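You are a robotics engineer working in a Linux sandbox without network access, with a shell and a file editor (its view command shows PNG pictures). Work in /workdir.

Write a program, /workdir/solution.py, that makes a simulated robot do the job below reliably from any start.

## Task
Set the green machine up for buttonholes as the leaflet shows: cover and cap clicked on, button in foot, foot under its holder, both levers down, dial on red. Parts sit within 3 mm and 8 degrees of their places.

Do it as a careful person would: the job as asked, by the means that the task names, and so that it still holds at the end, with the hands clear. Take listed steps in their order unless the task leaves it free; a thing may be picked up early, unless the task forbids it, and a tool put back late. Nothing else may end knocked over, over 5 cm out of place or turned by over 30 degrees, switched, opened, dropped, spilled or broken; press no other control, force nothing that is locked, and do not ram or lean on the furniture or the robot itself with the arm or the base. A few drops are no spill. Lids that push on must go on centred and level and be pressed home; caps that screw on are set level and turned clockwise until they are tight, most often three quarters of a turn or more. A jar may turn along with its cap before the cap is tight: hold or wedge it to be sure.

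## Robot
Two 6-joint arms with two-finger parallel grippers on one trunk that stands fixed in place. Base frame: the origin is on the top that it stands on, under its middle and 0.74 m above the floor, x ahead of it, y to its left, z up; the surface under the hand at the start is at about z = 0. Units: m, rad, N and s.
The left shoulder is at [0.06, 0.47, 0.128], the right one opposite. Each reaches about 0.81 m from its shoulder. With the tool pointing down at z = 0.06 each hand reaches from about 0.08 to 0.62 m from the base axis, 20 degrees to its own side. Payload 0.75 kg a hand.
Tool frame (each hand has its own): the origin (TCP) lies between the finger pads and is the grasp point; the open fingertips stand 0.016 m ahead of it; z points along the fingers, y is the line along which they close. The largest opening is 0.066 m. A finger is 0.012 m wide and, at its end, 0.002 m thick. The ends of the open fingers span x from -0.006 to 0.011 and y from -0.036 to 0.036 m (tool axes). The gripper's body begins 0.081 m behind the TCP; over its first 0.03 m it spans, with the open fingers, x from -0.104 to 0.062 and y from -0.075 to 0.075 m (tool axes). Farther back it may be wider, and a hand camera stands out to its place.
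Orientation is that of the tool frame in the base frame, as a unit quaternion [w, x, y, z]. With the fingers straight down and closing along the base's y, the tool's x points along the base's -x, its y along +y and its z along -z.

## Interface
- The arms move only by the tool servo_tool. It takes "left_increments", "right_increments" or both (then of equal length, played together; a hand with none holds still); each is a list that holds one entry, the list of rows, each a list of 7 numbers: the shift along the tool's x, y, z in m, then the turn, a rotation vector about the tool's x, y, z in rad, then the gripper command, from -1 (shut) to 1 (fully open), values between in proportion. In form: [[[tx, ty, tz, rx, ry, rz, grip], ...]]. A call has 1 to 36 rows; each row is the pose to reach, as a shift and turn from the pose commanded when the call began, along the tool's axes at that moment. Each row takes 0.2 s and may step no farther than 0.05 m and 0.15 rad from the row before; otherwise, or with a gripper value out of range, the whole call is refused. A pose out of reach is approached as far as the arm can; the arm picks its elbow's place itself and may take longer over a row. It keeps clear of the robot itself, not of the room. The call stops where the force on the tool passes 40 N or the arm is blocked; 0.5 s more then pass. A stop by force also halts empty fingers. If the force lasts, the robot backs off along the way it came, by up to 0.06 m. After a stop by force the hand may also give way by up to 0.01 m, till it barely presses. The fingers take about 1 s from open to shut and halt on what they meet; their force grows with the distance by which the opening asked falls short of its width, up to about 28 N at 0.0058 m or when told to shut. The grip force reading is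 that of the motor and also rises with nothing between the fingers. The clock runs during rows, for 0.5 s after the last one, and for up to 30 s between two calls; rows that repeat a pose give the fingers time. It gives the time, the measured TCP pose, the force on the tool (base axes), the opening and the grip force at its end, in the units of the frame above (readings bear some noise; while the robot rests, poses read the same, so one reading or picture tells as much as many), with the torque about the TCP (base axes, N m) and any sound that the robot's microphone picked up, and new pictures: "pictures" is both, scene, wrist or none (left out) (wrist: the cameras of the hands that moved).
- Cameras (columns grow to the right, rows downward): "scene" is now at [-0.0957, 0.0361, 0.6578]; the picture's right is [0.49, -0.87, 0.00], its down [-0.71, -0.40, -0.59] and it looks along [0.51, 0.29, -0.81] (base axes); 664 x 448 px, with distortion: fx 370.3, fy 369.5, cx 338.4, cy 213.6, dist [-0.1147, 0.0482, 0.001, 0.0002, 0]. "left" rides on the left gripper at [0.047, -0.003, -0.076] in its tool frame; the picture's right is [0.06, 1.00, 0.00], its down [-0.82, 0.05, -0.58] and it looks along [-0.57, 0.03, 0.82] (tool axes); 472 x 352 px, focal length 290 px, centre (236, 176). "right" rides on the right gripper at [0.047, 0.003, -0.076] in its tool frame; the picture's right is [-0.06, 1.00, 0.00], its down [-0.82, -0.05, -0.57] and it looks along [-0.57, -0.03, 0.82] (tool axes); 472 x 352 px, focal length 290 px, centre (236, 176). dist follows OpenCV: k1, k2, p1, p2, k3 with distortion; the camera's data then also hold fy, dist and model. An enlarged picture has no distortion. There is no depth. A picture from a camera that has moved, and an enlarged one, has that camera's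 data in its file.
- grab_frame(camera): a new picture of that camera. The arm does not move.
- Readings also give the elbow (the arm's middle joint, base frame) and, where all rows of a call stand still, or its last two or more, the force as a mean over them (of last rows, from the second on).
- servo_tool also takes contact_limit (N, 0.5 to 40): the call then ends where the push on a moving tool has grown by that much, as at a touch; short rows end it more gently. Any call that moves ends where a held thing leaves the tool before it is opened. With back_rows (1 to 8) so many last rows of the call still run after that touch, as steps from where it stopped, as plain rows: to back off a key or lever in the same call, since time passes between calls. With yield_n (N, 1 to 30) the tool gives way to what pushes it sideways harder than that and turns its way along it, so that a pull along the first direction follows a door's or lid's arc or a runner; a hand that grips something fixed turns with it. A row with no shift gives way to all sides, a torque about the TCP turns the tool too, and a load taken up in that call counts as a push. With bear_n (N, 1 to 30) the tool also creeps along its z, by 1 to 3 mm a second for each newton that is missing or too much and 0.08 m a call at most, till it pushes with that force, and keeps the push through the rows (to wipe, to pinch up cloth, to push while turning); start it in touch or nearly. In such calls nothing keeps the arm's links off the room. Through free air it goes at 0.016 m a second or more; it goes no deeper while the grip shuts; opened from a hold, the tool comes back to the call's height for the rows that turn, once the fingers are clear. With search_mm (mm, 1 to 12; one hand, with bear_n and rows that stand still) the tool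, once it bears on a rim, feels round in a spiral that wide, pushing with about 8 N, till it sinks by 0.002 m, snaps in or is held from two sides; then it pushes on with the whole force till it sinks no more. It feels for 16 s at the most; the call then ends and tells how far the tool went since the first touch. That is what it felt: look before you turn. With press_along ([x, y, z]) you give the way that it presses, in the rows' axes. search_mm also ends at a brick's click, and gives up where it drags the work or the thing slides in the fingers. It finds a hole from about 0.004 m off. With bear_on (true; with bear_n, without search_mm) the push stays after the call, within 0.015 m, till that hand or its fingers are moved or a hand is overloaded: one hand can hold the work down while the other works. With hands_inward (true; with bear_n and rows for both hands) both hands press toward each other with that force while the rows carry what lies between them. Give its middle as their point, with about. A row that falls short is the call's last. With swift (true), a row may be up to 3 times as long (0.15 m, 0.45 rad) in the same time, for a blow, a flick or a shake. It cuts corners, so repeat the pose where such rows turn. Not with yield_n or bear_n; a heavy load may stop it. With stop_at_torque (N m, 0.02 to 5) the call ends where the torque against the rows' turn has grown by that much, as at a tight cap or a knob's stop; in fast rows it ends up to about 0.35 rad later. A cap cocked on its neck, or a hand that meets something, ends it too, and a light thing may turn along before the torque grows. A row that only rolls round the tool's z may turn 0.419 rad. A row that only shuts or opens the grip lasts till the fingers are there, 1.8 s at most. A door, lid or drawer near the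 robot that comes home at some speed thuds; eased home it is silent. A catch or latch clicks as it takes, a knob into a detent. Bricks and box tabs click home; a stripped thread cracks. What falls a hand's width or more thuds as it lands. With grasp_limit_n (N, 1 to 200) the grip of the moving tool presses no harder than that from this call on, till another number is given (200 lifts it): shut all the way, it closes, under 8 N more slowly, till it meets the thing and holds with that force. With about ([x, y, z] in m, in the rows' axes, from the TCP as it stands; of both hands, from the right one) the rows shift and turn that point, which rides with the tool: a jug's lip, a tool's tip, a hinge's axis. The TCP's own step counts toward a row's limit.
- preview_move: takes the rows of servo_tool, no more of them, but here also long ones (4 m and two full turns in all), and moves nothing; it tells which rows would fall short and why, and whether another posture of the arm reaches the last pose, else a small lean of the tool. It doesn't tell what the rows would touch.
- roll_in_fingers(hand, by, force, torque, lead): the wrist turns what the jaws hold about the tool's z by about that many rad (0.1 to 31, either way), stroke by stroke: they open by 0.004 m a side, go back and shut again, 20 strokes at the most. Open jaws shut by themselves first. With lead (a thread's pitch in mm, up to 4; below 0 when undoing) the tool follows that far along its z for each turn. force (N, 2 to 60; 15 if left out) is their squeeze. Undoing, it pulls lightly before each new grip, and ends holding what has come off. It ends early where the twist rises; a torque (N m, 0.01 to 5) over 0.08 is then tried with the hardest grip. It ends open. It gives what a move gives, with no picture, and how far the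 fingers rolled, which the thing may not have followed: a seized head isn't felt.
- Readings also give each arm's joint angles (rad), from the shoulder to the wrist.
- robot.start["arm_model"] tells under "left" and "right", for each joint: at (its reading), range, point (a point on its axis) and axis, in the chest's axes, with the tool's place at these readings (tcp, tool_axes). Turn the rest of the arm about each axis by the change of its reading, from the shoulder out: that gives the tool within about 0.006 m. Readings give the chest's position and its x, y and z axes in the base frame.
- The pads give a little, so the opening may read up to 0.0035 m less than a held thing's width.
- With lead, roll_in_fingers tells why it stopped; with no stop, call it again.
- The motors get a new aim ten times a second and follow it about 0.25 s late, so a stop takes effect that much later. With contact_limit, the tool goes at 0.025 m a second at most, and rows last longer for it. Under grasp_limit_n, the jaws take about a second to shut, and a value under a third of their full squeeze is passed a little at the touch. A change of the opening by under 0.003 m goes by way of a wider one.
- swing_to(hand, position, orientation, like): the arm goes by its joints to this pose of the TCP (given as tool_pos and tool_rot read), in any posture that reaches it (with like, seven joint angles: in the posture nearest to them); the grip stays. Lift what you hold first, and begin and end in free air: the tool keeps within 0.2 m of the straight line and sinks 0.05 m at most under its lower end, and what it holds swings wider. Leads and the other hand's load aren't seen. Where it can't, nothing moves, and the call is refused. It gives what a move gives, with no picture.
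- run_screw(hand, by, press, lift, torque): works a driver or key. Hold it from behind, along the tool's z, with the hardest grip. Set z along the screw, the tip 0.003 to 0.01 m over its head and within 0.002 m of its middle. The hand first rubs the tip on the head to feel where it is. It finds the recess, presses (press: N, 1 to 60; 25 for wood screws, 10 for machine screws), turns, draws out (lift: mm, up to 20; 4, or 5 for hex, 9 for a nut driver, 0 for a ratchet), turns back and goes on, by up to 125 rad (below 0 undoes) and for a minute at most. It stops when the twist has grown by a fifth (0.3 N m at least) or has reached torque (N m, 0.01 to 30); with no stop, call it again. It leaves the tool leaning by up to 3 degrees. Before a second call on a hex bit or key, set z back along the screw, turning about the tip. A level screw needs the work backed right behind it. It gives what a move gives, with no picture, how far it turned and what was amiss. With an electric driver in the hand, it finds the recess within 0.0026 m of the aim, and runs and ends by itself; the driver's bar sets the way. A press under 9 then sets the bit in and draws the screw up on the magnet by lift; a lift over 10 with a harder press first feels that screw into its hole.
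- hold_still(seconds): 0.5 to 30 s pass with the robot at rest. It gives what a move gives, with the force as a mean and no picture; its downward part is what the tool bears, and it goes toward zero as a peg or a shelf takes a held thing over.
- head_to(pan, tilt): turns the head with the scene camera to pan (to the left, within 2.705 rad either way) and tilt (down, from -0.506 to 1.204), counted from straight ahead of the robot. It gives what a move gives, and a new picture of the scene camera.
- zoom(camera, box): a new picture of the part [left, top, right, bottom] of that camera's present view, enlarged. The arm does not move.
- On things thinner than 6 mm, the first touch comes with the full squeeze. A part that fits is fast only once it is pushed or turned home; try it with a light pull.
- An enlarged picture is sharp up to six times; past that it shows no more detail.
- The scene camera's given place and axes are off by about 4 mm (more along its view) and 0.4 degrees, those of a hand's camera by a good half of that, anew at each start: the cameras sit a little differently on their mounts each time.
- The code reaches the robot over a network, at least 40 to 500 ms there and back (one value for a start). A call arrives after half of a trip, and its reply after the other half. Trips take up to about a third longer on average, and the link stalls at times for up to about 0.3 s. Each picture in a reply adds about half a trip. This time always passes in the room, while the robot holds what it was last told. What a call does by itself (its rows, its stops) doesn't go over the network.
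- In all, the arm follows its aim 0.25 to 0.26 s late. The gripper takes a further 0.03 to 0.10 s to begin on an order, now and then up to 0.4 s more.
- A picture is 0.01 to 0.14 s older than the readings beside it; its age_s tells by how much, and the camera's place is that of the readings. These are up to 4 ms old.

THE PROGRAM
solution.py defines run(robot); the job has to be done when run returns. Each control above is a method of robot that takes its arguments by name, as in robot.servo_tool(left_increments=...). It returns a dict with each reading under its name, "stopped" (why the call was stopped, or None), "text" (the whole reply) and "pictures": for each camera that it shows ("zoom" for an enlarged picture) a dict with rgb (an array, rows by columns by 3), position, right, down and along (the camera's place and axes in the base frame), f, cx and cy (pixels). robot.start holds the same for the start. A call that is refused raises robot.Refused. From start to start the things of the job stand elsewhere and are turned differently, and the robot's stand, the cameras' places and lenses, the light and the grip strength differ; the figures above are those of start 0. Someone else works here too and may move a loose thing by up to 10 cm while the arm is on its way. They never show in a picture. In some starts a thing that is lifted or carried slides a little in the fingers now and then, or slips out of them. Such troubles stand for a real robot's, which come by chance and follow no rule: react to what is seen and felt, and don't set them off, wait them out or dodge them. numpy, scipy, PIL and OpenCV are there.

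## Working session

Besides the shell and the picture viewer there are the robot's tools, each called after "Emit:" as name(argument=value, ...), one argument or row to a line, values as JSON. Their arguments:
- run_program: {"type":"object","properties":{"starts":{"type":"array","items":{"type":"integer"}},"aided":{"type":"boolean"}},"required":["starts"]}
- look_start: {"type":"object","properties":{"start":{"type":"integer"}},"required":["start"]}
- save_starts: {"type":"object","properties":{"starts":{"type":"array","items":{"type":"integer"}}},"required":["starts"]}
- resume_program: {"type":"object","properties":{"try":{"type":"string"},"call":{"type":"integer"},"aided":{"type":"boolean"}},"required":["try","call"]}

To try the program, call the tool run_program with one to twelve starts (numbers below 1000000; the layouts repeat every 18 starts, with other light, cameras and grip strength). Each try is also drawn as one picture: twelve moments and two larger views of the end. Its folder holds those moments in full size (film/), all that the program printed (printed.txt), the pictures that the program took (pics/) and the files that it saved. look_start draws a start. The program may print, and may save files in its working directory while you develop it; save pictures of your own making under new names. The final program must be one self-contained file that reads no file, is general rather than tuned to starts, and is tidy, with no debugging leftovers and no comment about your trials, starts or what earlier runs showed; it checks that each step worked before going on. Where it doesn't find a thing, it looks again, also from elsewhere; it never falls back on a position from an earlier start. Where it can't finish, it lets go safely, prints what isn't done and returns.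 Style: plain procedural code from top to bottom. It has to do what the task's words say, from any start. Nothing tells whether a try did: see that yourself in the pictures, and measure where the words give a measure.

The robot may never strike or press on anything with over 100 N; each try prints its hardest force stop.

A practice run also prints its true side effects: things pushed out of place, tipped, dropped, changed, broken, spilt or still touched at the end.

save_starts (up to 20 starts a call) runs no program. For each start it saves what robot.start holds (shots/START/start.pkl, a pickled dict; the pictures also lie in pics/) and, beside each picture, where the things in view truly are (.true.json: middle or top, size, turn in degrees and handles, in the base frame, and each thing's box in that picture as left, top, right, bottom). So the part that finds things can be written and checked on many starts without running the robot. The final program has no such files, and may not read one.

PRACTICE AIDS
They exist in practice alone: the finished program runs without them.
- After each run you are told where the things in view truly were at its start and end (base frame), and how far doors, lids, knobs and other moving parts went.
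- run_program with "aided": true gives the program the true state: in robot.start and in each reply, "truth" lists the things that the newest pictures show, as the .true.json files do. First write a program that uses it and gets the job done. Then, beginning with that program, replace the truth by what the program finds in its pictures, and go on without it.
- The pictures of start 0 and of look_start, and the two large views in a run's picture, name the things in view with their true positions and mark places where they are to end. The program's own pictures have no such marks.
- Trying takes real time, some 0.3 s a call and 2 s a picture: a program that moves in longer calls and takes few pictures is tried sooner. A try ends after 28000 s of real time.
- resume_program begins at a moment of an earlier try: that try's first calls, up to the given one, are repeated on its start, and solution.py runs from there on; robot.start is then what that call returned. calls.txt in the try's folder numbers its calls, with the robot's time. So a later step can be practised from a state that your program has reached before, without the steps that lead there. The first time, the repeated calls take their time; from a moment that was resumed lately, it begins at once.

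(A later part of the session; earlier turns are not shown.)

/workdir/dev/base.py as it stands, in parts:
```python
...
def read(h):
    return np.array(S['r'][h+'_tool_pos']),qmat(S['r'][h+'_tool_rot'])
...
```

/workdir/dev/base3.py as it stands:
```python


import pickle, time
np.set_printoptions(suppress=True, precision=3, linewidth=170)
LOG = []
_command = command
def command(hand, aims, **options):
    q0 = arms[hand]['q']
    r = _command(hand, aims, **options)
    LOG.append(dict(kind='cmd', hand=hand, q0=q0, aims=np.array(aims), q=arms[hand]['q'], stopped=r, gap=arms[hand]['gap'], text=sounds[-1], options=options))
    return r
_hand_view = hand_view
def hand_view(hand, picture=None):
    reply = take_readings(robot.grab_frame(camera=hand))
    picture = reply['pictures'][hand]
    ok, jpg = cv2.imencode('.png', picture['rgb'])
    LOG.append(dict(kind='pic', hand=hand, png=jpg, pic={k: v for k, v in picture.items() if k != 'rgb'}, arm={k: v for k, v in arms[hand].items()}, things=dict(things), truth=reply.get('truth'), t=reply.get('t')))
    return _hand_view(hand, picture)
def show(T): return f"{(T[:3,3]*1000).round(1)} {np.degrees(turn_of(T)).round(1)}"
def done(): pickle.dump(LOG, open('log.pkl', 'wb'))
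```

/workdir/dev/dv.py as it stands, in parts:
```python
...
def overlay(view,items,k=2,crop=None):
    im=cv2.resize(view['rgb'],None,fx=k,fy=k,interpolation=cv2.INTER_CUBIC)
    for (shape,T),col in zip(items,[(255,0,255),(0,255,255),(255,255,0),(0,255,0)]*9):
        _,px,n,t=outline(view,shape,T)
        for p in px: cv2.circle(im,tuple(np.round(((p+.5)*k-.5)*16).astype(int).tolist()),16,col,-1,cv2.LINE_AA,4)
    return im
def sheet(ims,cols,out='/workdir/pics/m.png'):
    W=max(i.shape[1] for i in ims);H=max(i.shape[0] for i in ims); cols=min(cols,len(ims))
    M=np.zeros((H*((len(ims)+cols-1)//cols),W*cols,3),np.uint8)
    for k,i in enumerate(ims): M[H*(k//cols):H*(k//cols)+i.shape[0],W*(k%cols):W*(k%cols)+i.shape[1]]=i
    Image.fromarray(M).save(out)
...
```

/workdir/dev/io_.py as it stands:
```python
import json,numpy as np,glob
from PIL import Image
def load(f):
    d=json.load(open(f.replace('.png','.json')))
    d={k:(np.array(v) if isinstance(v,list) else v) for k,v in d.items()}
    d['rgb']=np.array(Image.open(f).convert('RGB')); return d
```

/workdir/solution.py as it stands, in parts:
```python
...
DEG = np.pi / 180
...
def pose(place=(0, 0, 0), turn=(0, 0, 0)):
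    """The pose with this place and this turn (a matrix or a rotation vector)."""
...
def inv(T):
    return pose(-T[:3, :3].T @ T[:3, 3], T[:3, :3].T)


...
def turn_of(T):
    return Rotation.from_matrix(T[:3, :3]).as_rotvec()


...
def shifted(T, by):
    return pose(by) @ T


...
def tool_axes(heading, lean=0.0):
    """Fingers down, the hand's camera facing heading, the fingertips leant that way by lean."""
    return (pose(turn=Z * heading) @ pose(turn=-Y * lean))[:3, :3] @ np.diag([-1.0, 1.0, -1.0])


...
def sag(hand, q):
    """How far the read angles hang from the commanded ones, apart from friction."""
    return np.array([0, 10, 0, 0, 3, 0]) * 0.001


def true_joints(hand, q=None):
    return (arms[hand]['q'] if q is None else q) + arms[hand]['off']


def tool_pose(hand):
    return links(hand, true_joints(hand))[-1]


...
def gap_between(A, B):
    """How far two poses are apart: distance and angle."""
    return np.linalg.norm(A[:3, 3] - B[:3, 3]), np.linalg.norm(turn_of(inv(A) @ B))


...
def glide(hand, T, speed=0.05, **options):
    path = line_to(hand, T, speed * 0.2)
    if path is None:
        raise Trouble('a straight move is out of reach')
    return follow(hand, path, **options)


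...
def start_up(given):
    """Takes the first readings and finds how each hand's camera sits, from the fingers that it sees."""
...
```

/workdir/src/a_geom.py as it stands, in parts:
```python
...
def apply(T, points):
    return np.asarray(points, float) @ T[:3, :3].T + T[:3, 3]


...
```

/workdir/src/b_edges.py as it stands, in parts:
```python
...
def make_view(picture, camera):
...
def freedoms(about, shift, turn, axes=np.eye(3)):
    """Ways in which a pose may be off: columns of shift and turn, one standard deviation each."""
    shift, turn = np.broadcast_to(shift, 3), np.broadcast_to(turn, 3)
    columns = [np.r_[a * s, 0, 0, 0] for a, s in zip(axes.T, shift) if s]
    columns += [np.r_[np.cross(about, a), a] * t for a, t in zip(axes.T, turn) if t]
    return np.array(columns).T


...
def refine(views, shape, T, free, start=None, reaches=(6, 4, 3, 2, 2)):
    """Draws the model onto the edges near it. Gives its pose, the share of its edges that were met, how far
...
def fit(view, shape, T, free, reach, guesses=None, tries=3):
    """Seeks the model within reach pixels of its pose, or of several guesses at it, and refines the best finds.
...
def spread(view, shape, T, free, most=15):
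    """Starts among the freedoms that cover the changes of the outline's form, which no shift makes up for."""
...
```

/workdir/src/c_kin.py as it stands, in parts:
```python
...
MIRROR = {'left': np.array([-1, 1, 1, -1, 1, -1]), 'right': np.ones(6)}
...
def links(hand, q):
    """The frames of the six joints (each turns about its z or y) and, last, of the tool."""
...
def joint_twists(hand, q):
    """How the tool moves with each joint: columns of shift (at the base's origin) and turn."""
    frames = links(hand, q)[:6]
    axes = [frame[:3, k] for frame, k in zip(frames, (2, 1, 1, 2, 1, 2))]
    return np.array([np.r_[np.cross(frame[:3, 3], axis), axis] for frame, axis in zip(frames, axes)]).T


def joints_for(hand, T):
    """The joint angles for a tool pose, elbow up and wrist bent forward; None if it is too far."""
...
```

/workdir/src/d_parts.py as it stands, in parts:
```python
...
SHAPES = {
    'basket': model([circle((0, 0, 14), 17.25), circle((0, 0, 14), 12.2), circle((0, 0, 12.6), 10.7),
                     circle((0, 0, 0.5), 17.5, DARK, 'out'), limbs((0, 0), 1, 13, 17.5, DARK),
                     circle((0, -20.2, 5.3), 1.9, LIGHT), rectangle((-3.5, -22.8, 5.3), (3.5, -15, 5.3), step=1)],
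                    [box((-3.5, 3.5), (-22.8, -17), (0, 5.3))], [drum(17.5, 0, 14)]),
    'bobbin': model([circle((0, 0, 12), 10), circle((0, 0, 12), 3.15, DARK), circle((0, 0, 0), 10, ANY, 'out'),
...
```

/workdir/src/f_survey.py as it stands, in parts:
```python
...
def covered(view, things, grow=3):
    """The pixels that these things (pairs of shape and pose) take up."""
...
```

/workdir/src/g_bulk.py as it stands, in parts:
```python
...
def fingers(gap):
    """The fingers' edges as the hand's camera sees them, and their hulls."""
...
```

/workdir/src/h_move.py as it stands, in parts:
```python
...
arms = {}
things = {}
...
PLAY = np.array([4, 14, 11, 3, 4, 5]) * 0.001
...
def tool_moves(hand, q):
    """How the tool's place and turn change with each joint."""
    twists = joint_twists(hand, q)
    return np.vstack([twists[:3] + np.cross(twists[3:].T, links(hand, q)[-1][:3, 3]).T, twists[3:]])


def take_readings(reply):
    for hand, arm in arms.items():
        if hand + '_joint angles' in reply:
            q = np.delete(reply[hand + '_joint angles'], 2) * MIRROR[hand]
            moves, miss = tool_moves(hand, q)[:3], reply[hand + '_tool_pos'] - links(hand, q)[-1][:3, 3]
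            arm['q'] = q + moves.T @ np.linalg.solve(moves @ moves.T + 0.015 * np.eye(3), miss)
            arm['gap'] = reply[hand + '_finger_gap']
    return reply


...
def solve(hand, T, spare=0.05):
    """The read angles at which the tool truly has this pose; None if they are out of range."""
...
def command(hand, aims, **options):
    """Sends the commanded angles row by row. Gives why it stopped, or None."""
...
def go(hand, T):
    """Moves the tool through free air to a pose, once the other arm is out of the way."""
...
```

```bash
cd /workdir && head -18 runs/012_start13/printed.txt; cd dev; cat > an4.py <<'E'
from dv import *
L=pickle.load(open('../runs/007_start0/log.pkl','rb'))
prev=None
for e in L[:48]:
    q=np.delete(e['q'],2)*MIRROR[e['h']]; a=joints_for(e['h'],e['cmd'])
    if prev is not None: print(e['tag'].ljust(6),'da',' '.join(f'{x:6.1f}' for x in (a-prev[1])*1000),'dq',' '.join(f'{x:4.0f}' for x in (q-prev[0])*1000),'| lag',' '.join(f'{x:4.0f}' for x in (q-a)*1000))
    prev=q,a
E
python an4.py | head -30
```

```text
hold        0.1    0.8    0.1    0.0    0.7    0.0 | lag   -1.8    0.6   -7.1    8.7    6.9   -3.2
hold       -0.2   -0.2    1.0   -0.0   -0.6    0.0 | lag   -2.0    0.3   -6.1    8.7    6.4   -3.2
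hold        0.4    0.4    0.7    0.1    0.3    0.0 | lag   -1.7    0.7   -5.4    8.8    6.7   -3.2
j1 30      26.5    0.9   -0.4   -0.8   -0.8    4.0 | lag   -5.2    1.6   -5.8    8.0    5.9    0.8
j1 -30    -25.2    0.1    2.0   -1.0   -5.0   -2.0 | lag   -0.4    1.7   -3.7    7.0    0.9   -1.2
j1 -30    -29.6   -0.4    1.9   -0.3    3.2   -2.0 | lag    0.1    1.2   -1.8    6.7    4.1   -3.2
j1 30      26.7    0.5    0.3    0.4    1.9    4.0 | lag   -3.3    1.7   -1.6    7.1    5.9    0.8
hold        0.0    0.0    0.0    0.0    0.0    0.0 | lag   -3.3    1.7   -1.6    7.1    5.9    0.8
j2 30      -0.4   22.1    0.0   -0.2   -2.1   -2.0 | lag   -3.7   -6.2   -1.6    6.8    3.9   -1.2
j2 -30      0.6   -6.7    0.5   -1.7    0.2    2.0 | lag   -3.1   17.2   -1.0    5.1    4.1    0.8
j2 -30     -0.0  -33.2    0.7    0.0   -0.1    0.0 | lag   -3.1   14.0   -0.3    5.1    4.0    0.8
j2 30      -0.1    9.8   -0.4   -0.0   -1.5   -2.0 | lag   -3.3   -6.2   -0.6    5.1    2.5   -1.2
hold        0.0    0.3    0.3   -0.0    0.0    0.0 | lag   -3.3   -5.9   -0.4    5.0    2.5   -1.2
j3 30       0.6    2.2   28.2    0.3   -1.0    0.0 | lag   -2.7   -3.7   -2.2    5.4    1.5   -1.2
j3 -30     -2.0    2.4  -19.0    2.0    1.4   -2.0 | lag   -4.7   -1.3    8.9    7.3    2.9   -3.2
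j3 -30      1.1    0.9  -29.5   -0.6   -1.1    2.0 | lag   -3.6   -0.4    9.4    6.8    1.7   -1.2
j3 30       0.1    0.2   15.7    0.1   -0.3    0.0 | lag   -3.5   -0.3   -4.8    6.9    1.5   -1.2
hold       -0.1   -0.2    1.3   -0.0   -0.4    0.0 | lag   -3.7   -0.5   -3.6    6.8    1.1   -1.2
       da -214.0  212.1  -11.3  635.6 -236.7 1174.8 dq -216  222  -31  632 -228 1180 | lag   -1    6   -9    1   11   -1
T0     da  108.9   73.8   23.7   24.2 -140.3   25.6 dq  108   66   28   24 -142   23 | lag   -2   -2   -4    1    9   -3
step [1. 0. 0.] 1 da    2.1    0.8   -1.3   -0.1   -0.8    2.1 dq    2    4    1    0   -3    3 | lag   -2    1   -2    1    7   -2
step [1. 0. 0.] 2 da    2.1    0.8   -1.3   -0.1   -0.8    2.1 dq    0    0    0    0    0    0 | lag   -4    0   -1    1    8   -4
step [1. 0. 0.] 4 da    4.2    1.6   -2.7   -0.3   -1.6    4.2 dq    5    2    0    0   -2    7 | lag   -3    1    2    2    8   -2
step [1. 0. 0.] 6 da    4.2    1.7   -2.7   -0.3   -1.6    4.2 dq    3    0    0    0   -2    4 | lag   -5   -1    5    2    7   -2
step [1. 0. 0.] 8 da    4.2    1.7   -2.8   -0.3   -1.6    4.2 dq    4    0    0    0    0    3 | lag   -5   -3    7    2    9   -3
step [1. 0. 0.] 10 da    4.2    1.7   -2.8   -0.3   -1.6    4.2 dq    3    0   -1    0    0    4 | lag   -6   -4    9    3   10   -3
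step [1. 0. 0.] 9 da   -2.1   -0.9    1.4    0.2    0.8   -2.1 dq    2    3    0    0   -1    1 | lag   -2   -0    8    3    9    0
step [1. 0. 0.] 8 da   -2.1   -0.9    1.4    0.2    0.8   -2.1 dq    0    0   -2    0    0    0 | lag    0    0    4    2    8    2
step [1. 0. 0.] 6 da   -4.2   -1.7    2.8    0.3    1.6   -4.2 dq   -2    0   -2    0    0    0 | lag    2    2   -0    2    6    6
step [1. 0. 0.] 4 da   -4.2   -1.7    2.7    0.3    1.6   -4.2 dq   -3    0    0    0    0   -1 | lag    4    4   -3    2    5    9
step [1. 0. 0.] 2 da   -4.2   -1.6    2.7    0.3    1.6   -4.2 dq   -2    0    0    0    0   -2 | lag    6    5   -6    1    3   12
step [1. 0. 0.] 0 da   -4.2   -1.6    2.6    0.3    1.6   -4.2 dq   -5    0    0    0    1   -7 | lag    5    7   -8    1    2    9
step [1. 0. 0.] -4 da   -8.5   -3.1    5.1    0.5    3.3   -8.3 dq   -9    0    2    0    6   -5 | lag    5   10  -11    1    5   12
step [1. 0. 0.] -8 da   -8.6   -3.0    4.9    0.4    3.4   -8.2 dq  -10    0    3    0    1  -13 | lag    3   13  -13    0    3    7
step [1. 0. 0.] 0 da   17.1    6.2  -10.0   -0.9   -6.8   16.5 dq   14    0    0    0    0   13 | lag    0    7   -3    1    9    4
step [0. 1. 0.] 1 da    0.6   -3.0    4.9    0.5   -1.8   -0.8 dq    0    0    0    0   -1    0 | lag   -0   10   -8    1   10    5
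step [0. 1. 0.] 2 da    0.6   -3.0    4.9    0.5   -1.8   -0.8 dq    2    0    2    0   -2    0 | lag    1   13  -11    0   10    5
step [0. 1. 0.] 4 da    1.1   -6.1    9.8    1.1   -3.6   -1.6 dq    0    0    7    2   -4    0 | lag   -0   19  -14    1   10    7
step [0. 1. 0.] 6 da    1.1   -6.0    9.7    1.1   -3.6   -1.6 dq    0    0    9    0   -1    0 | lag   -1   25  -15   -0   12    9
step [0. 1. 0.] 8 da    1.1   -6.0    9.7    1.1   -3.5   -1.6 dq    1   -3   12    2   -6   -2 | lag   -1   28  -12    1   10    8
step [0. 1. 0.] 10 da    1.2   -6.0    9.6    1.1   -3.5   -1.5 dq    2   -9   12    0   -3    0 | lag   -1   25  -10   -0   10   10
step [0. 1. 0.] 9 da   -0.6    3.0   -4.8   -0.5    1.7    0.8 dq    0    0    2    2   -2   -2 | lag    0   22   -3    2    6    7
step [0. 1. 0.] 8 da   -0.6    3.0   -4.8   -0.5    1.8    0.8 dq    0   -2    0    0    0    0 | lag    1   17    2    3    5    6
step [0. 1. 0.] 6 da   -1.1    6.0   -9.7   -1.1    3.5    1.6 dq    0    0   -7    0    0    0 | lag    2   11    4    4    1    5
step [0. 1. 0.] 4 da   -1.1    6.0   -9.7   -1.1    3.6    1.6 dq    0    0   -9    0    5    0 | lag    3    5    5    5    3    3
step [0. 1. 0.] 2 da   -1.1    6.1   -9.8   -1.1    3.6    1.6 dq    0    2  -12    0    4    0 | lag    4    1    3    6    3    1
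step [0. 1. 0.] 0 da   -1.1    6.1   -9.9   -1.1    3.6    1.6 dq   -2    7   -9   -2    3    2 | lag    3    2    4    5    2    2
step [0. 1. 0.] -4 da   -2.2   12.3  -19.9   -2.2    7.3    3.4 dq   -3   14  -21   -2    7    3 | lag    2    4    3    5    2    1
```

```bash
cd /workdir/dev; cat > an4.py <<'E'
from dv import *
for run in ('007_start0','007_start13'):
  L=pickle.load(open(f'../runs/{run}/log.pkl','rb'))
  Q=np.array([np.delete(e['q'],2) for e in L if e['h']=='left'])
  for j in range(6):
    u=np.unique(Q[:,j]); steps=np.arange(1.25,4,0.0005)/1000
    sc=np.abs(np.exp(2j*np.pi*u[None]/steps[:,None]).mean(1))
    d=np.abs(np.round(np.diff(Q[:,j])*1000)).astype(int)
    print(run,j+1,len(u),f'{steps[sc.argmax()]*1000:.3f} {sc.max():.2f}',np.bincount(d[d<14]))
L=pickle.load(open(f'../runs/007_start0/log.pkl','rb'))
prev=None
for e in L[1:30]:
    if prev is not None: print((np.delete(e['q'],2)-np.delete(prev['q'],2))*1000,((e['read']-prev['read'])[:3,3]*1000),((links('left',np.delete(e['q'],2)*MIRROR['left'])[-1]-e['read'])[:3,3]*1000).round(1))
    prev=e
E
python an4.py
```

```text
007_start0 1 17 1.714 0.65 [31  1 15  4  5  2  0  2  0  1  2  1  1]
007_start0 2 17 1.747 0.60 [43  3  9  2  2  0  0  2  0  1  1  2]
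007_start0 3 26 1.744 0.59 [27  3  9  2  0  1  0  5  0  4  0  2  4]
007_start0 4 10 2.349 0.65 [39  2 12  3  2  4  3  1]
007_start0 5 22 2.375 0.53 [18  8  8  4  6  5  3  3  0  2  0  0  2  3]
007_start0 6 20 2.323 0.57 [22  3 11  5  5  3  1  3  0  3  1  1  0  3]
007_start13 1 17 2.398 0.61 [32  4 10  6  2  5  0  1  1  1  1  0  3]
007_start13 2 16 1.735 0.61 [40  4 13  0  1  4  0  1  1  0  1  0  0  1]
007_start13 3 26 2.332 0.67 [25  3 11  0  1  2  0  5  0  5  2  0  1]
007_start13 4 10 2.209 0.58 [39  5  9  3  3  2  1  2  0  1  1]
007_start13 5 19 2.383 0.55 [20  4  9  9  3  5  2  5  0  2  2  0  1]
007_start13 6 21 1.750 0.55 [20  2 11  6  8  2  1  5  1  4  0  1  0  1]
[-108.   66.   28.  -24. -142.  -23.] [ 49.1   0.8 -38.1] [ 0.3 -0.1  0.1]
[-2.  4.  1.  0. -3. -3.] [ 0.8 -0.2 -1.7] [ 0.3  0.3 -0.4]
[0. 0. 0. 0. 0. 0.] [ 0.   0.  -0.2] [ 0.3  0.3 -0.2]
[-5.  2.  0.  0. -2. -7.] [ 2.7  1.  -0.9] [-0.2  0.1 -0.3]
[-3.  0.  0.  0. -2. -4.] [1.3 0.6 0.2] [-0.2 -0.2 -0.5]
[-4.  0.  0.  0.  0. -3.] [ 1.9  0.8 -0.2] [-0.4 -0.1 -0.3]
[-3.  0. -1.  0.  0. -4.] [ 1.6  0.4 -0.2] [-0.6 -0.   0.2]
[-2.  3.  0.  0. -1. -1.] [ 0.4  0.1 -0.5] [-0.1  0.2 -0.7]
[ 0.  0. -2.  0.  0.  0.] [ 0.  -0.5  0. ] [ 0.   0.2 -0.1]
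[ 2.  0. -2.  0.  0.  0.] [-0.2 -0.2  0.1] [-0.5 -0.6  0.4]
[3. 0. 0. 0. 0. 1.] [-1.5 -1.2  0. ] [-0.3 -0.1  0.4]
[2. 0. 0. 0. 0. 2.] [-0.8 -0.4  0. ] [-0.4 -0.2  0.4]
[5. 0. 0. 0. 1. 7.] [-2.7 -1.1 -0.1] [ 0.1 -0.1  0.5]
[9. 0. 2. 0. 6. 5.] [-3.6 -0.6 -0.2] [-0.4  0.2  0.1]
[10.  0.  3.  0.  1. 13.] [-5.1 -1.  -1.3] [ 0.1 -0.1  0.5]
[-14.   0.   0.   0.   0. -13.] [6.2 3.3 0. ] [ 0.1 -0.2  0.5]
[ 0.  0.  0.  0. -1.  0.] [ 0.1 -0.3  0. ] [-0.  -0.1  0.5]
[-2.  0.  2.  0. -2.  0.] [ 0.3  0.1 -0.5] [0.4 0.4 0.4]
[ 0.  0.  7. -2. -4.  0.] [-0.2  1.1 -1.6] [ 0.4  0.3 -0. ]
[ 0.  0.  9.  0. -1.  0.] [-0.5  2.  -3.1] [0.3 0.5 0.4]
[-1. -3. 12. -2. -6.  2.] [-0.1  2.8 -2.1] [ 0.3 -0.2  0.4]
[-2. -9. 12.  0. -3.  0.] [0.4 2.7 1. ] [-0.1  0.   0.1]
[ 0.  0.  2. -2. -2.  2.] [0.1 0.1 0.1] [-0.   0.  -0.5]
[ 0. -2.  0.  0.  0.  0.] [0.  0.  0.2] [-0.  -0.   0.3]
[ 0.  0. -7.  0.  0.  0.] [ 0.5 -1.7  2.2] [-0.  -0.2  0.2]
[ 0.  0. -9.  0.  5.  0.] [ 0.4 -1.5  2.4] [ 0.2 -0.1  0.6]
[  0.   2. -12.   0.   4.   0.] [ 0.7 -2.8  3.2] [0.4 0.4 0.1]
[ 2.  7. -9.  2.  3. -2.] [-0.3 -1.8 -0.3] [ 0.1  0.1 -0.4]
```

```bash
cd /workdir && python - <<'E'
s=open('src/h_move.py').read()
a=s.index("            moves, miss = tool_moves");b=s.index("            arm['gap'] = reply")
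s=s[:a]+"""            T, turn = links(hand, q)[-1], Rotation.from_quat(np.roll(reply[hand + '_tool_rot'], -1)).as_matrix()
            weights = np.repeat([10, 1.3], 3)
            moves = tool_moves(hand, q) * weights[:, None]
            miss = np.r_[reply[hand + '_tool_pos'] - T[:3, 3], turn_of(turn @ T[:3, :3].T)] * weights
            arm['q'] = q + np.linalg.solve(moves.T @ moves + np.eye(6), moves.T @ miss)
"""+s[b:]
open('src/h_move.py','w').write(s)
E
cat > dev/t.py <<'E'
def run(given):
  try:
    start_up(given); hand='left'; arm=arms[hand]
    things['machine']=pose([.3038,.0321,0])
    T=pose([0.24,0.04,0.17],tool_axes(np.pi,-35*DEG))
    go(hand,T)
    def rep(tag,aims,**k):
        q0=arm['q']; a0=arm['aim']; command(hand,aims,**k)
        print(tag.ljust(6),' '.join(f'{x:5.1f}' for x in (arm['q']-q0)*1000),'|',' '.join(f'{x:5.1f}' for x in (arm['q']-arm['aim'])*1000))
    print(arm['q'])
    for k in range(2): rep('hold',[arm['aim']]*3)
    for n in (1,6):
        for j,d in ((1,20),(2,15),(4,7)):
          for s in (1,-1,1,-1):
            e=np.eye(6)[j]*d*s/1000; rep(f'j{j+1} n{n}',[arm['aim']+e*k/n for k in list(range(1,n+1))+[n]])
    for k in range(4):
        a=arm['aim']; amp=np.linspace(1.6,0.4,10)*(-1.0)**np.arange(10)*(-1)**k
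        rep('ring',[a+PLAY*x for x in amp]+[a,a])
  finally: done()
E
cat src/[a-y]_*.py dev/base3.py dev/t.py > solution.py
```

```text
(no output)
```

Emit:
run_program(
  starts=[13],
  aided=true,
)

```text
start 13: the program ran to its end; ended at 59 s after 32 calls; force stops 0; side effects: none; picture: runs/013_start13/film.png
truly, at the start (base frame, m): black bobbin basket middle [0.173, 0.315, 0.007], turned 40.0 degrees; plastic bobbin middle [0.284, 0.388, 0.006], turned 81.0 degrees; yellow buttonhole cam middle [0.044, 0.322, 0.008], turned 32.0 degrees; long spool spindle middle [0.335, 0.472, 0.045], turned -157.0 degrees; red felt washer middle [0.373, 0.333, 0.016], turned -80.0 degrees; silk reel middle [0.237, 0.321, 0.027], turned 94.0 degrees; grey sliding foot middle [0.203, 0.114, 0.005], turned 91.0 degrees; coat button middle [0.384, 0.272, 0.017], turned -80.0 degrees; smoked well cover middle [0.363, 0.161, 0.006], turned 11.0 degrees; reel cap middle [0.185, 0.211, 0.008], turned -101.0 degrees; green pattern dial middle [0.285, -0.162, 0.156], turned to -60.0 degrees (shut -60.0, open 60.0); red trip lever middle [0.383, 0.057, 0.132], slid to 0.0 (shut 0.0, open 0.036); spare machine foot holder middle [0.353, 0.032, 0.114], slid to 0.0 (shut 0.0, open 0.009); small parts rest middle [0.373, 0.333, 0.01], turned -80.0 degrees; buttonhole leaflet middle [0.554, 0.278, 0.133], turned -90.0 degrees; cream lifter lever middle [0.326, -0.038, 0.153], turned to 0.0 degrees (shut 0.0, open 55.0)
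truly, at the end (base frame, m): black bobbin basket middle [0.173, 0.315, 0.007], turned 40.0 degrees; plastic bobbin middle [0.284, 0.388, 0.006], turned 81.0 degrees; yellow buttonhole cam middle [0.044, 0.322, 0.008], turned 32.0 degrees; long spool spindle middle [0.335, 0.472, 0.045], turned -157.0 degrees; red felt washer middle [0.373, 0.333, 0.016], turned -80.0 degrees; silk reel middle [0.237, 0.321, 0.027], turned 94.0 degrees; grey sliding foot middle [0.203, 0.114, 0.005], turned 91.0 degrees; coat button middle [0.384, 0.272, 0.017], turned -80.0 degrees; smoked well cover middle [0.363, 0.161, 0.006], turned 11.0 degrees; reel cap middle [0.185, 0.211, 0.008], turned -101.0 degrees; cream lifter lever middle [0.326, -0.038, 0.153], turned to 0.0 degrees (shut 0.0, open 55.0); spare machine foot holder middle [0.353, 0.032, 0.114], slid to 0.0 (shut 0.0, open 0.009); red trip lever middle [0.383, 0.057, 0.132], slid to 0.0 (shut 0.0, open 0.036); green pattern dial middle [0.285, -0.162, 0.156], turned to -60.0 degrees (shut -60.0, open 60.0); small parts rest middle [0.373, 0.333, 0.01], turned -80.0 degrees; buttonhole leaflet middle [0.554, 0.278, 0.133], turned -90.0 degrees
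truly, parts that move: green pattern dial turns from -60 (shut) to 60 (open) degrees: -60 at the start, -60 to -60 on the way, -60 at the end; red trip lever slides from 0 (shut) to 36 (open) mm: 0 at the start, 0 to 0 on the way, 0 at the end; spare machine foot holder slides from 0 (shut) to 9 (open) mm: 0 at the start, 0 to 0 on the way, 0 at the end; cream lifter lever turns from 0 (shut) to 55 (open) degrees: 0 at the start, 0 to 0 on the way, 0 at the end
[-1.422  0.292  1.508  0.633  1.307  1.568]
hold    -0.2  -0.7   1.9   0.1  -1.8   0.3 |   1.5  -0.6  -3.4   7.8   7.2  -3.3
hold     0.6   0.9   0.1   0.3   0.3   0.3 |   2.0   0.4  -3.3   8.0   7.5  -3.1
j2 n1   -0.8  17.9  -0.2  -2.8  -1.8   5.8 |   1.2  -1.7  -3.5   5.2   5.7   2.8
j2 n1    0.5   0.7  -1.0  -0.5   5.3   0.4 |   1.7  19.0  -4.6   4.7  11.0   3.2
j2 n1   -0.6   2.3   0.5   0.5  -2.8  -4.1 |   1.2   1.2  -4.0   5.2   8.2  -0.9
j2 n1   -1.0   0.4   0.4   0.1  -3.1  -4.2 |   0.2  21.6  -3.7   5.3   5.1  -5.1
j3 n1   -0.3  -1.2  15.2   1.3  -3.6   2.0 |  -0.1  20.4  -3.5   6.6   1.5  -3.1
j3 n1    0.1   0.3  -4.3  -0.1   2.5   0.3 |  -0.0  20.7   7.2   6.5   4.0  -2.8
j3 n1   -0.3  -0.2  -0.4   0.9   2.7   0.2 |  -0.4  20.5  -8.2   7.4   6.6  -2.6
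j3 n1    0.3  -0.8  -9.3  -1.1   6.5  -0.4 |  -0.1  19.7  -2.5   6.4  13.1  -2.9
j5 n1   -0.7  -0.1  -0.1   1.0   2.2   1.1 |  -0.7  19.7  -2.6   7.4   8.4  -1.8
j5 n1   -0.2  -0.3   0.1   1.2  -3.1  -1.0 |  -0.9  19.3  -2.5   8.6  12.2  -2.8
j5 n1   -0.1  -0.2   0.2   0.4  -0.7  -0.1 |  -1.0  19.1  -2.3   9.0   4.5  -2.9
j5 n1    0.3   0.6  -0.9  -2.8  -9.0   1.1 |  -0.7  19.8  -3.2   6.2   2.5  -1.7
j2 n6   -0.0   1.5   0.8   0.2  -1.3  -1.6 |  -0.7   1.2  -2.4   6.4   1.2  -3.3
j2 n6    0.4  -0.3   0.5  -1.0   0.8   4.6 |  -0.3  20.9  -1.9   5.4   2.1   1.2
j2 n6   -0.1  -0.7   1.1  -0.2  -2.7  -2.9 |  -0.4   0.2  -0.8   5.2  -0.7  -1.6
j2 n6   -0.5  -0.2   0.4  -0.4   2.5   1.7 |  -1.0  19.9  -0.3   4.9   1.8   0.1
j3 n6   -0.0  -0.2  13.2   1.3  -0.1  -3.7 |  -1.0  19.8  -2.2   6.2   1.7  -3.7
j3 n6    0.5  -0.9  -6.7   0.7   1.4  -1.0 |  -0.4  18.9   6.1   6.9   3.1  -4.7
j3 n6   -0.3  -0.7   4.5   0.5  -0.9   4.3 |  -0.7  18.2  -4.4   7.4   2.2  -0.4
j3 n6   -0.3  -0.6  -4.6   0.4   3.9  -2.3 |  -1.0  17.5   6.0   7.8   6.1  -2.7
j5 n6    0.2  -0.4  -1.2  -0.1  -0.1   0.3 |  -0.9  17.1   4.8   7.6  -1.0  -2.4
j5 n6    0.1   0.5  -2.2   0.0   1.7  -0.2 |  -0.8  17.7   2.6   7.6   7.7  -2.6
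j5 n6    0.1  -1.0   0.2  -0.1  -0.9  -0.1 |  -0.7  16.7   2.8   7.5  -0.2  -2.7
j5 n6   -0.6  -0.4  -0.0   0.1   0.5  -0.2 |  -1.3  16.4   2.7   7.6   7.3  -2.8
ring     1.7  -0.8   2.1  -0.8  -6.5  -2.9 |   0.4  15.6   4.8   6.8   0.7  -5.7
ring    -0.2  -5.3  -0.5  -0.6   2.5   4.7 |   0.2  10.2   4.3   6.2   3.3  -1.0
ring    -1.3   3.5  -7.5  -0.3   2.8  -5.0 |  -1.1  13.8  -3.2   6.0   6.0  -6.0
ring    -0.4  -2.9   4.2   0.1  -6.1   5.2 |  -1.5  10.9   1.0   6.1  -0.1  -0.8
```

```bash
cd /workdir && cat > dev/t.py <<'E'
def fine(hand,T,rate):
    arm=arms[hand]; now=tool_pose(hand)
    miss=np.r_[(T-now)[:3,3],turn_of(T@inv(now))]
    w=np.array([5,5,0.5,0.1,0.1,0.15])*1000
    J=tool_moves(hand,true_joints(hand))*w[:,None]
    cost=np.array([0.6,30,30,0.15,0.15,0.15])*1000
    dq=np.linalg.solve(J.T@J+np.diag(cost**2),J.T@(miss*w))
    way=np.sign(dq)*(np.abs(dq)>0.0005)
    lag=arm['q']-arm['aim']-sag(hand,arm['q'])
    new=np.where(way>0,np.minimum(arm['behind'],lag),np.where(way<0,np.maximum(arm['ahead'],lag),lag))
    d=dq*abs(way)+lag-new
    n=int(np.abs(d).max()/rate)+1; q0=arm['q']
    command(hand,[arm['aim']+d*k/n for k in list(range(1,n+1))+[n]])
    seen=arm['q']-arm['aim']-sag(hand,arm['q']); stuck=(arm['q']-q0)*way<0.0004
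    seen=seen-0.2*PLAY*way*stuck
    arm['behind']=np.where(way>0,0.4*arm['behind']+0.6*seen,arm['behind']); arm['ahead']=np.where(way<0,0.4*arm['ahead']+0.6*seen,arm['ahead'])
    return dq,arm['q']-q0
def run(given):
  try:
    start_up(given); hand='left'; arm=arms[hand]
    things['machine']=pose([.3038,.0321,0]); rng=np.random.default_rng(0)
    for T0 in (pose([0.24,0.04,0.17],tool_axes(np.pi,-35*DEG)),pose([0.25,0.3,0.14],tool_axes(0.5,0))):
        go(hand,T0)
        for rate in (0.0012,0.003,0.1):
            for k in range(4):
                T=shifted(T0,rng.uniform(-.008,.008,3)); glide(hand,T); out=[]
                for i in range(6):
                    out.append(np.linalg.norm((tool_pose(hand)-T)[:2,3])*1000)
                    if out[-1]<0.15: break
                    fine(hand,T,rate)
                command(hand,[arm['aim']]*8)
                print(rate,' '.join(f'{x:.2f}' for x in out),'end',((tool_pose(hand)-T)[:3,3]*1000).round(1),f'{gap_between(tool_pose(hand),T)[1]*1000:.0f}')
  finally: done()
E
cat src/[a-y]_*.py dev/base3.py dev/t.py > solution.py
```

```text
(no output)
```

Emit:
run_program(
  starts=[13],
  aided=true,
)

```text
start 13: the program ran to its end; ended at 293 s after 185 calls; force stops 0; side effects: none; picture: runs/014_start13/film.png
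truly, at the start (base frame, m): black bobbin basket middle [0.173, 0.315, 0.007], turned 40.0 degrees; plastic bobbin middle [0.284, 0.388, 0.006], turned 81.0 degrees; yellow buttonhole cam middle [0.044, 0.322, 0.008], turned 32.0 degrees; long spool spindle middle [0.335, 0.472, 0.045], turned -157.0 degrees; red felt washer middle [0.373, 0.333, 0.016], turned -80.0 degrees; silk reel middle [0.237, 0.321, 0.027], turned 94.0 degrees; grey sliding foot middle [0.203, 0.114, 0.005], turned 91.0 degrees; coat button middle [0.384, 0.272, 0.017], turned -80.0 degrees; smoked well cover middle [0.363, 0.161, 0.006], turned 11.0 degrees; reel cap middle [0.185, 0.211, 0.008], turned -101.0 degrees; green pattern dial middle [0.285, -0.162, 0.156], turned to -60.0 degrees (shut -60.0, open 60.0); red trip lever middle [0.383, 0.057, 0.132], slid to 0.0 (shut 0.0, open 0.036); spare machine foot holder middle [0.353, 0.032, 0.114], slid to 0.0 (shut 0.0, open 0.009); small parts rest middle [0.373, 0.333, 0.01], turned -80.0 degrees; buttonhole leaflet middle [0.554, 0.278, 0.133], turned -90.0 degrees; cream lifter lever middle [0.326, -0.038, 0.153], turned to 0.0 degrees (shut 0.0, open 55.0)
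truly, at the end (base frame, m): black bobbin basket middle [0.173, 0.315, 0.007], turned 40.0 degrees; plastic bobbin middle [0.284, 0.388, 0.006], turned 81.0 degrees; yellow buttonhole cam middle [0.044, 0.322, 0.008], turned 32.0 degrees; long spool spindle middle [0.335, 0.472, 0.045], turned -157.0 degrees; red felt washer middle [0.373, 0.333, 0.016], turned -80.0 degrees; silk reel middle [0.237, 0.321, 0.027], turned 94.0 degrees; grey sliding foot middle [0.203, 0.114, 0.005], turned 91.0 degrees; coat button middle [0.384, 0.272, 0.017], turned -80.0 degrees; smoked well cover middle [0.363, 0.161, 0.006], turned 11.0 degrees; reel cap middle [0.185, 0.211, 0.008], turned -101.0 degrees; small parts rest middle [0.373, 0.333, 0.01], turned -80.0 degrees; red trip lever middle [0.383, 0.057, 0.132], slid to 0.0 (shut 0.0, open 0.036); spare machine foot holder middle [0.353, 0.032, 0.114], slid to 0.0 (shut 0.0, open 0.009); buttonhole leaflet middle [0.554, 0.278, 0.133], turned -90.0 degrees; cream lifter lever middle [0.326, -0.038, 0.153], turned to 0.0 degrees (shut 0.0, open 55.0); green pattern dial middle [0.285, -0.162, 0.156], turned to -60.0 degrees (shut -60.0, open 60.0)
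truly, parts that move: green pattern dial turns from -60 (shut) to 60 (open) degrees: -60 at the start, -60 to -60 on the way, -60 at the end; red trip lever slides from 0 (shut) to 36 (open) mm: 0 at the start, 0 to 0 on the way, 0 at the end; spare machine foot holder slides from 0 (shut) to 9 (open) mm: 0 at the start, 0 to 0 on the way, 0 at the end; cream lifter lever turns from 0 (shut) to 55 (open) degrees: 0 at the start, 0 to 0 on the way, 0 at the end
0.0012 0.36 1.76 0.68 1.23 0.39 0.49 end [ 0.5  0.1 -0.1] 15
0.0012 1.01 0.68 0.40 0.33 0.17 0.32 end [ 0.1 -0.5  0.9] 8
0.0012 1.96 1.38 1.21 0.43 0.39 0.33 end [ 0.1  0.1 -0.8] 15
0.0012 0.84 0.85 0.86 0.65 0.66 1.08 end [-0.3  0.1  1.4] 9
0.003 1.39 2.56 1.55 0.80 0.31 0.22 end [ 0.1 -1.2 -0.8] 6
0.003 1.21 1.24 0.65 0.21 1.77 0.81 end [-0.3 -0.1 -0.1] 10
0.003 1.45 0.77 0.62 0.65 0.65 0.84 end [-0.   0.5 -0.9] 14
0.003 0.72 0.29 0.27 0.27 0.31 0.25 end [-0.2 -0.5  1.6] 8
0.1 0.88 0.89 0.31 1.01 0.41 0.45 end [ 0.6 -0.2  0.3] 11
0.1 0.75 0.39 1.08 0.53 0.19 0.15 end [-0.2  0.4 -0.2] 3
0.1 0.42 0.30 0.82 0.45 0.52 0.34 end [ 0.1  0.1 -0. ] 6
0.1 1.97 1.24 0.45 0.99 0.47 0.36 end [-0.1 -0.3  0.4] 7
0.0012 2.58 0.80 0.64 0.10 end [ 0.2 -0.2  8.1] 23
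0.0012 0.64 0.87 0.45 0.40 0.37 0.22 end [ 0.1  0.2 -2.1] 6
0.0012 1.00 0.63 1.81 0.62 0.68 0.79 end [ 0.2 -0.8 -0.7] 5
0.0012 1.45 0.63 0.51 0.28 0.21 0.19 end [0.3 0.2 0.6] 3
0.003 1.22 0.94 0.91 0.58 0.46 0.26 end [-1.8 -0.4  0.7] 12
0.003 0.91 0.61 0.63 0.38 1.23 0.65 end [-0.7  0.2 -2.8] 7
0.003 0.38 0.80 0.69 0.78 0.87 1.12 end [ 1.1 -0.9 -0.1] 9
0.003 0.35 1.14 1.05 0.75 0.52 0.46 end [-0.   0.7 -2.1] 6
0.1 1.17 0.80 0.75 0.57 0.46 0.11 end [-0.4  0.1  1.4] 9
0.1 0.32 0.42 0.14 end [ 0.2 -0.1 -0.2] 11
0.1 1.16 0.53 0.45 0.55 0.74 0.88 end [-0.9  0.4  0.1] 8
0.1 1.87 1.72 0.40 0.11 end [ 0.3 -0.3  0.4] 5
```

```bash
cd /workdir/dev; cat > an5.py <<'E'
from dv import *
def torques(h,q):
    F=links(h,q); tw=joint_twists(h,q); out=[]
    pts=[(apply(F[-1],[-0.012,0,-0.11]),6),((F[2][:3,3]+F[4][:3,3])/2,3),((F[1][:3,3]+F[2][:3,3])/2,2)]
    for p,n in pts:
        v=-(tw[:3]+np.cross(tw[3:].T,p).T)[2]; v[n:]=0; out.append(v)
    return np.array(out)
if __name__=='__main__':
  for run in sys.argv[1:]:
    L=[e for e in pickle.load(open(f'../runs/{run}/log.pkl','rb')) if e['kind']=='cmd' and not e['stopped']]
    for h in ('left','right'):
      for j in range(6):
        A=[];b=[]
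        for e in L:
            if e['hand']!=h: continue
            d=e['q'][j]-e['q0'][j]; a=e['aims'][:,j]
            if abs(d)>0.004 and (len(a)<6 or np.sign(a[-1]-a[-5])==np.sign(d)):
                t=torques(h,e['q']); t=t[0,j]+0.6*t[1,j]+0.8*t[2,j]
                A.append([1,t,np.sign(d),np.sign(d)*abs(t)]); b.append((e['q']-e['aims'][-1])[j]*1000)
        if len(b)<8: continue
        A=np.array(A);b=np.array(b); x=np.linalg.solve(A.T@A+np.diag([0,.002,0,.002]),A.T@b)
        print(run,h,j+1,len(b),x.round(1),'res',(A@x-b).std().round(1),'t',A[:,1].min().round(2),A[:,1].max().round(2))
E
python an5.py 010_start13 014_start13 010_start0
```

```text
010_start13 left 1 27 [-2.4  0.  -1.5  0. ] res 2.7 t -0.0 -0.0
010_start13 left 2 38 [-10.7  34.   -6.   -8.2] res 3.3 t 0.24 0.77
010_start13 left 3 55 [-31.5  79.2   9.9 -35.6] res 5.8 t 0.37 0.44
010_start13 left 4 54 [  8.8  26.6   1.8 -95.1] res 3.5 t -0.06 0.02
010_start13 left 5 57 [  3.8  14.7  -0.  -35.3] res 4.9 t -0.01 0.06
010_start13 left 6 71 [-2.1 -5.3 -1.   1.5] res 5.0 t -0.0 0.0
010_start13 right 1 33 [ 3.1  0.  -3.   0. ] res 2.5 t -0.0 -0.0
010_start13 right 2 44 [ -2.3  29.2  -3.5 -13.2] res 2.2 t 0.34 0.87
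010_start13 right 3 50 [-10.7  41.    1.5 -16.8] res 5.4 t 0.37 0.45
010_start13 right 4 45 [-12.1  57.9   0.1 -51.8] res 2.0 t 0.01 0.07
010_start13 right 5 57 [  1.   39.7  -1.1 -44.9] res 3.3 t -0.0 0.06
010_start13 right 6 61 [ 1.5 -0.3 -1.2  1.9] res 3.0 t -0.0 0.0
014_start13 left 1 27 [-0.5  0.  -2.3  0. ] res 2.3 t -0.0 -0.0
014_start13 left 2 24 [ -2.5  22.3  -3.  -14.4] res 2.5 t 0.29 0.69
014_start13 left 3 31 [ 14.9 -34.4  -5.3  -3.4] res 2.7 t 0.37 0.39
014_start13 left 4 43 [   0.  -147.1   -0.5  -10.5] res 2.0 t -0.04 -0.01
014_start13 left 5 73 [  -0.2 -223.5   -2.     1. ] res 3.6 t -0.0 0.01
014_start13 left 6 54 [-1.7 -0.9 -0.8  0.2] res 3.4 t -0.0 0.0
010_start0 left 1 15 [-0.3  0.  -1.1  0. ] res 1.7 t -0.0 -0.0
010_start0 left 2 13 [  1.4  18.2 -14.4   4. ] res 2.4 t 0.52 0.73
010_start0 left 3 20 [-16.4  41.2  -6.8   6.1] res 3.6 t 0.37 0.43
010_start0 left 4 19 [  5.9  32.6   2.  -78.7] res 2.9 t -0.05 -0.03
010_start0 left 5 17 [  5.4 -19.8  -3.5  41.7] res 2.4 t -0.01 0.05
010_start0 left 6 19 [ 0.6  6.5 -0.7  0.2] res 3.1 t -0.0 0.0
```

```bash
cd /workdir/dev; cat > an6.py <<'E'
from an5 import *
from scipy.optimize import least_squares
def pics(run):
    for e in pickle.load(open(f'../runs/{run}/log.pkl','rb')):
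        if e['kind']=='pic':
            e['pic']['rgb']=cv2.imdecode(e['png'],1); yield e
if __name__=='__main__':
  run='010_start13'; M=pose([.3038,.0321,0]); D={'left':[],'right':[]}; ims=[]
  for e in pics(run):
    h=e['hand']; a=e['arm']; T=links(h,a['q']+a['off'])[-1]; Me=e['things']['machine']
    v=make_view(e['pic'],T@a['mount']); v['mask']=covered(v,[(fingers(a['gap']),T)])
    free=freedoms(T[:3,3]-0.1*T[:3,2],0.005,0.025)
    F,m,x,C=fit(v,SHAPES['machine'],Me,free,70,spread(v,SHAPES['machine'],Me,free),6)
    F,m,x,C=refine([v],SHAPES['machine'],F,free*2,None,(3,2,2))
    ims.append(overlay(v,[(SHAPES['machine'],F)],1))
    if m>0.7: D[h].append((a['q'],M@inv(F)@T,np.sqrt(np.diag(C))*np.repeat([10,50*57.3/1000],3),a['q']-a['aim']))
  sheet(ims[:8]+ims[14:22],4)
  for h in D:
    def res(p,grav):
        out=[]
        for q,T,s,lag in D[h]:
            t=torques(h,q); t=t[0]+0.6*t[1]+0.8*t[2]
            P=links(h,q+p[:6]+grav*p[6:12]*t)[-1]@pose(p[12:15],p[15:18]); out.append(np.r_[(P-T)[:3,3]*1000,turn_of(P@inv(T))*200])
        return np.r_[np.ravel(out),p[6:12]*3,p[12:15]*1000,p[15:18]*200]
    for grav in (0,1):
        r=least_squares(res,np.zeros(18),args=(grav,),x_scale=0.01); R=r.fun[:-12].reshape(-1,6)
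        print(h,len(R),'off',np.degrees(r.x[:6]).round(2),'g',np.degrees(r.x[6:12]).round(1),'tool',(r.x[12:15]*1000).round(1),np.degrees(r.x[15:]).round(2),'rms mm',R[:,:3].std(0).round(2),'deg',(R[:,3:].std(0)/200*57.3).round(2))
    print(np.median([d[2] for d in D[h]],0))
E
python an6.py
```

```text
left 14 off [-0.26 -0.32  0.41 -0.8  -1.06  0.41] g [-0.  0.  0.  0. -0. -0.] tool [ 0.1 -0.1 -1.2] [ 0.12 -0.38 -0.  ] rms mm [0.63 0.61 0.88] deg [0.23 0.19 0.14]
left 14 off [-0.33 -0.81  2.43 -0.68 -1.03  0.29] g [-0.   0.6 -4.7  0.4 -1.5  0.1] tool [ 0.3  0.  -0.8] [ 0.13 -0.3  -0.  ] rms mm [0.64 0.65 0.4 ] deg [0.23 0.17 0.15]
[0.645 0.548 0.644 0.142 0.17  0.165]
right 14 off [ 0.78  0.37 -0.45 -2.21 -0.01  2.87] g [-0. -0. -0.  0.  0.  0.] tool [-0.2  0.2 -0.2] [-0.02 -0.09  0.  ] rms mm [0.53 0.35 0.56] deg [0.05 0.17 0.06]
right 14 off [ 0.75  0.68 -0.67 -2.05 -0.01  2.83] g [ 0.  -0.4  0.4 -2.7  0.5 -0.2] tool [-0.1  0.  -0.4] [-0.01 -0.13  0.  ] rms mm [0.54 0.38 0.27] deg [0.1  0.14 0.06]
[0.621 0.457 0.422 0.067 0.145 0.141]
```

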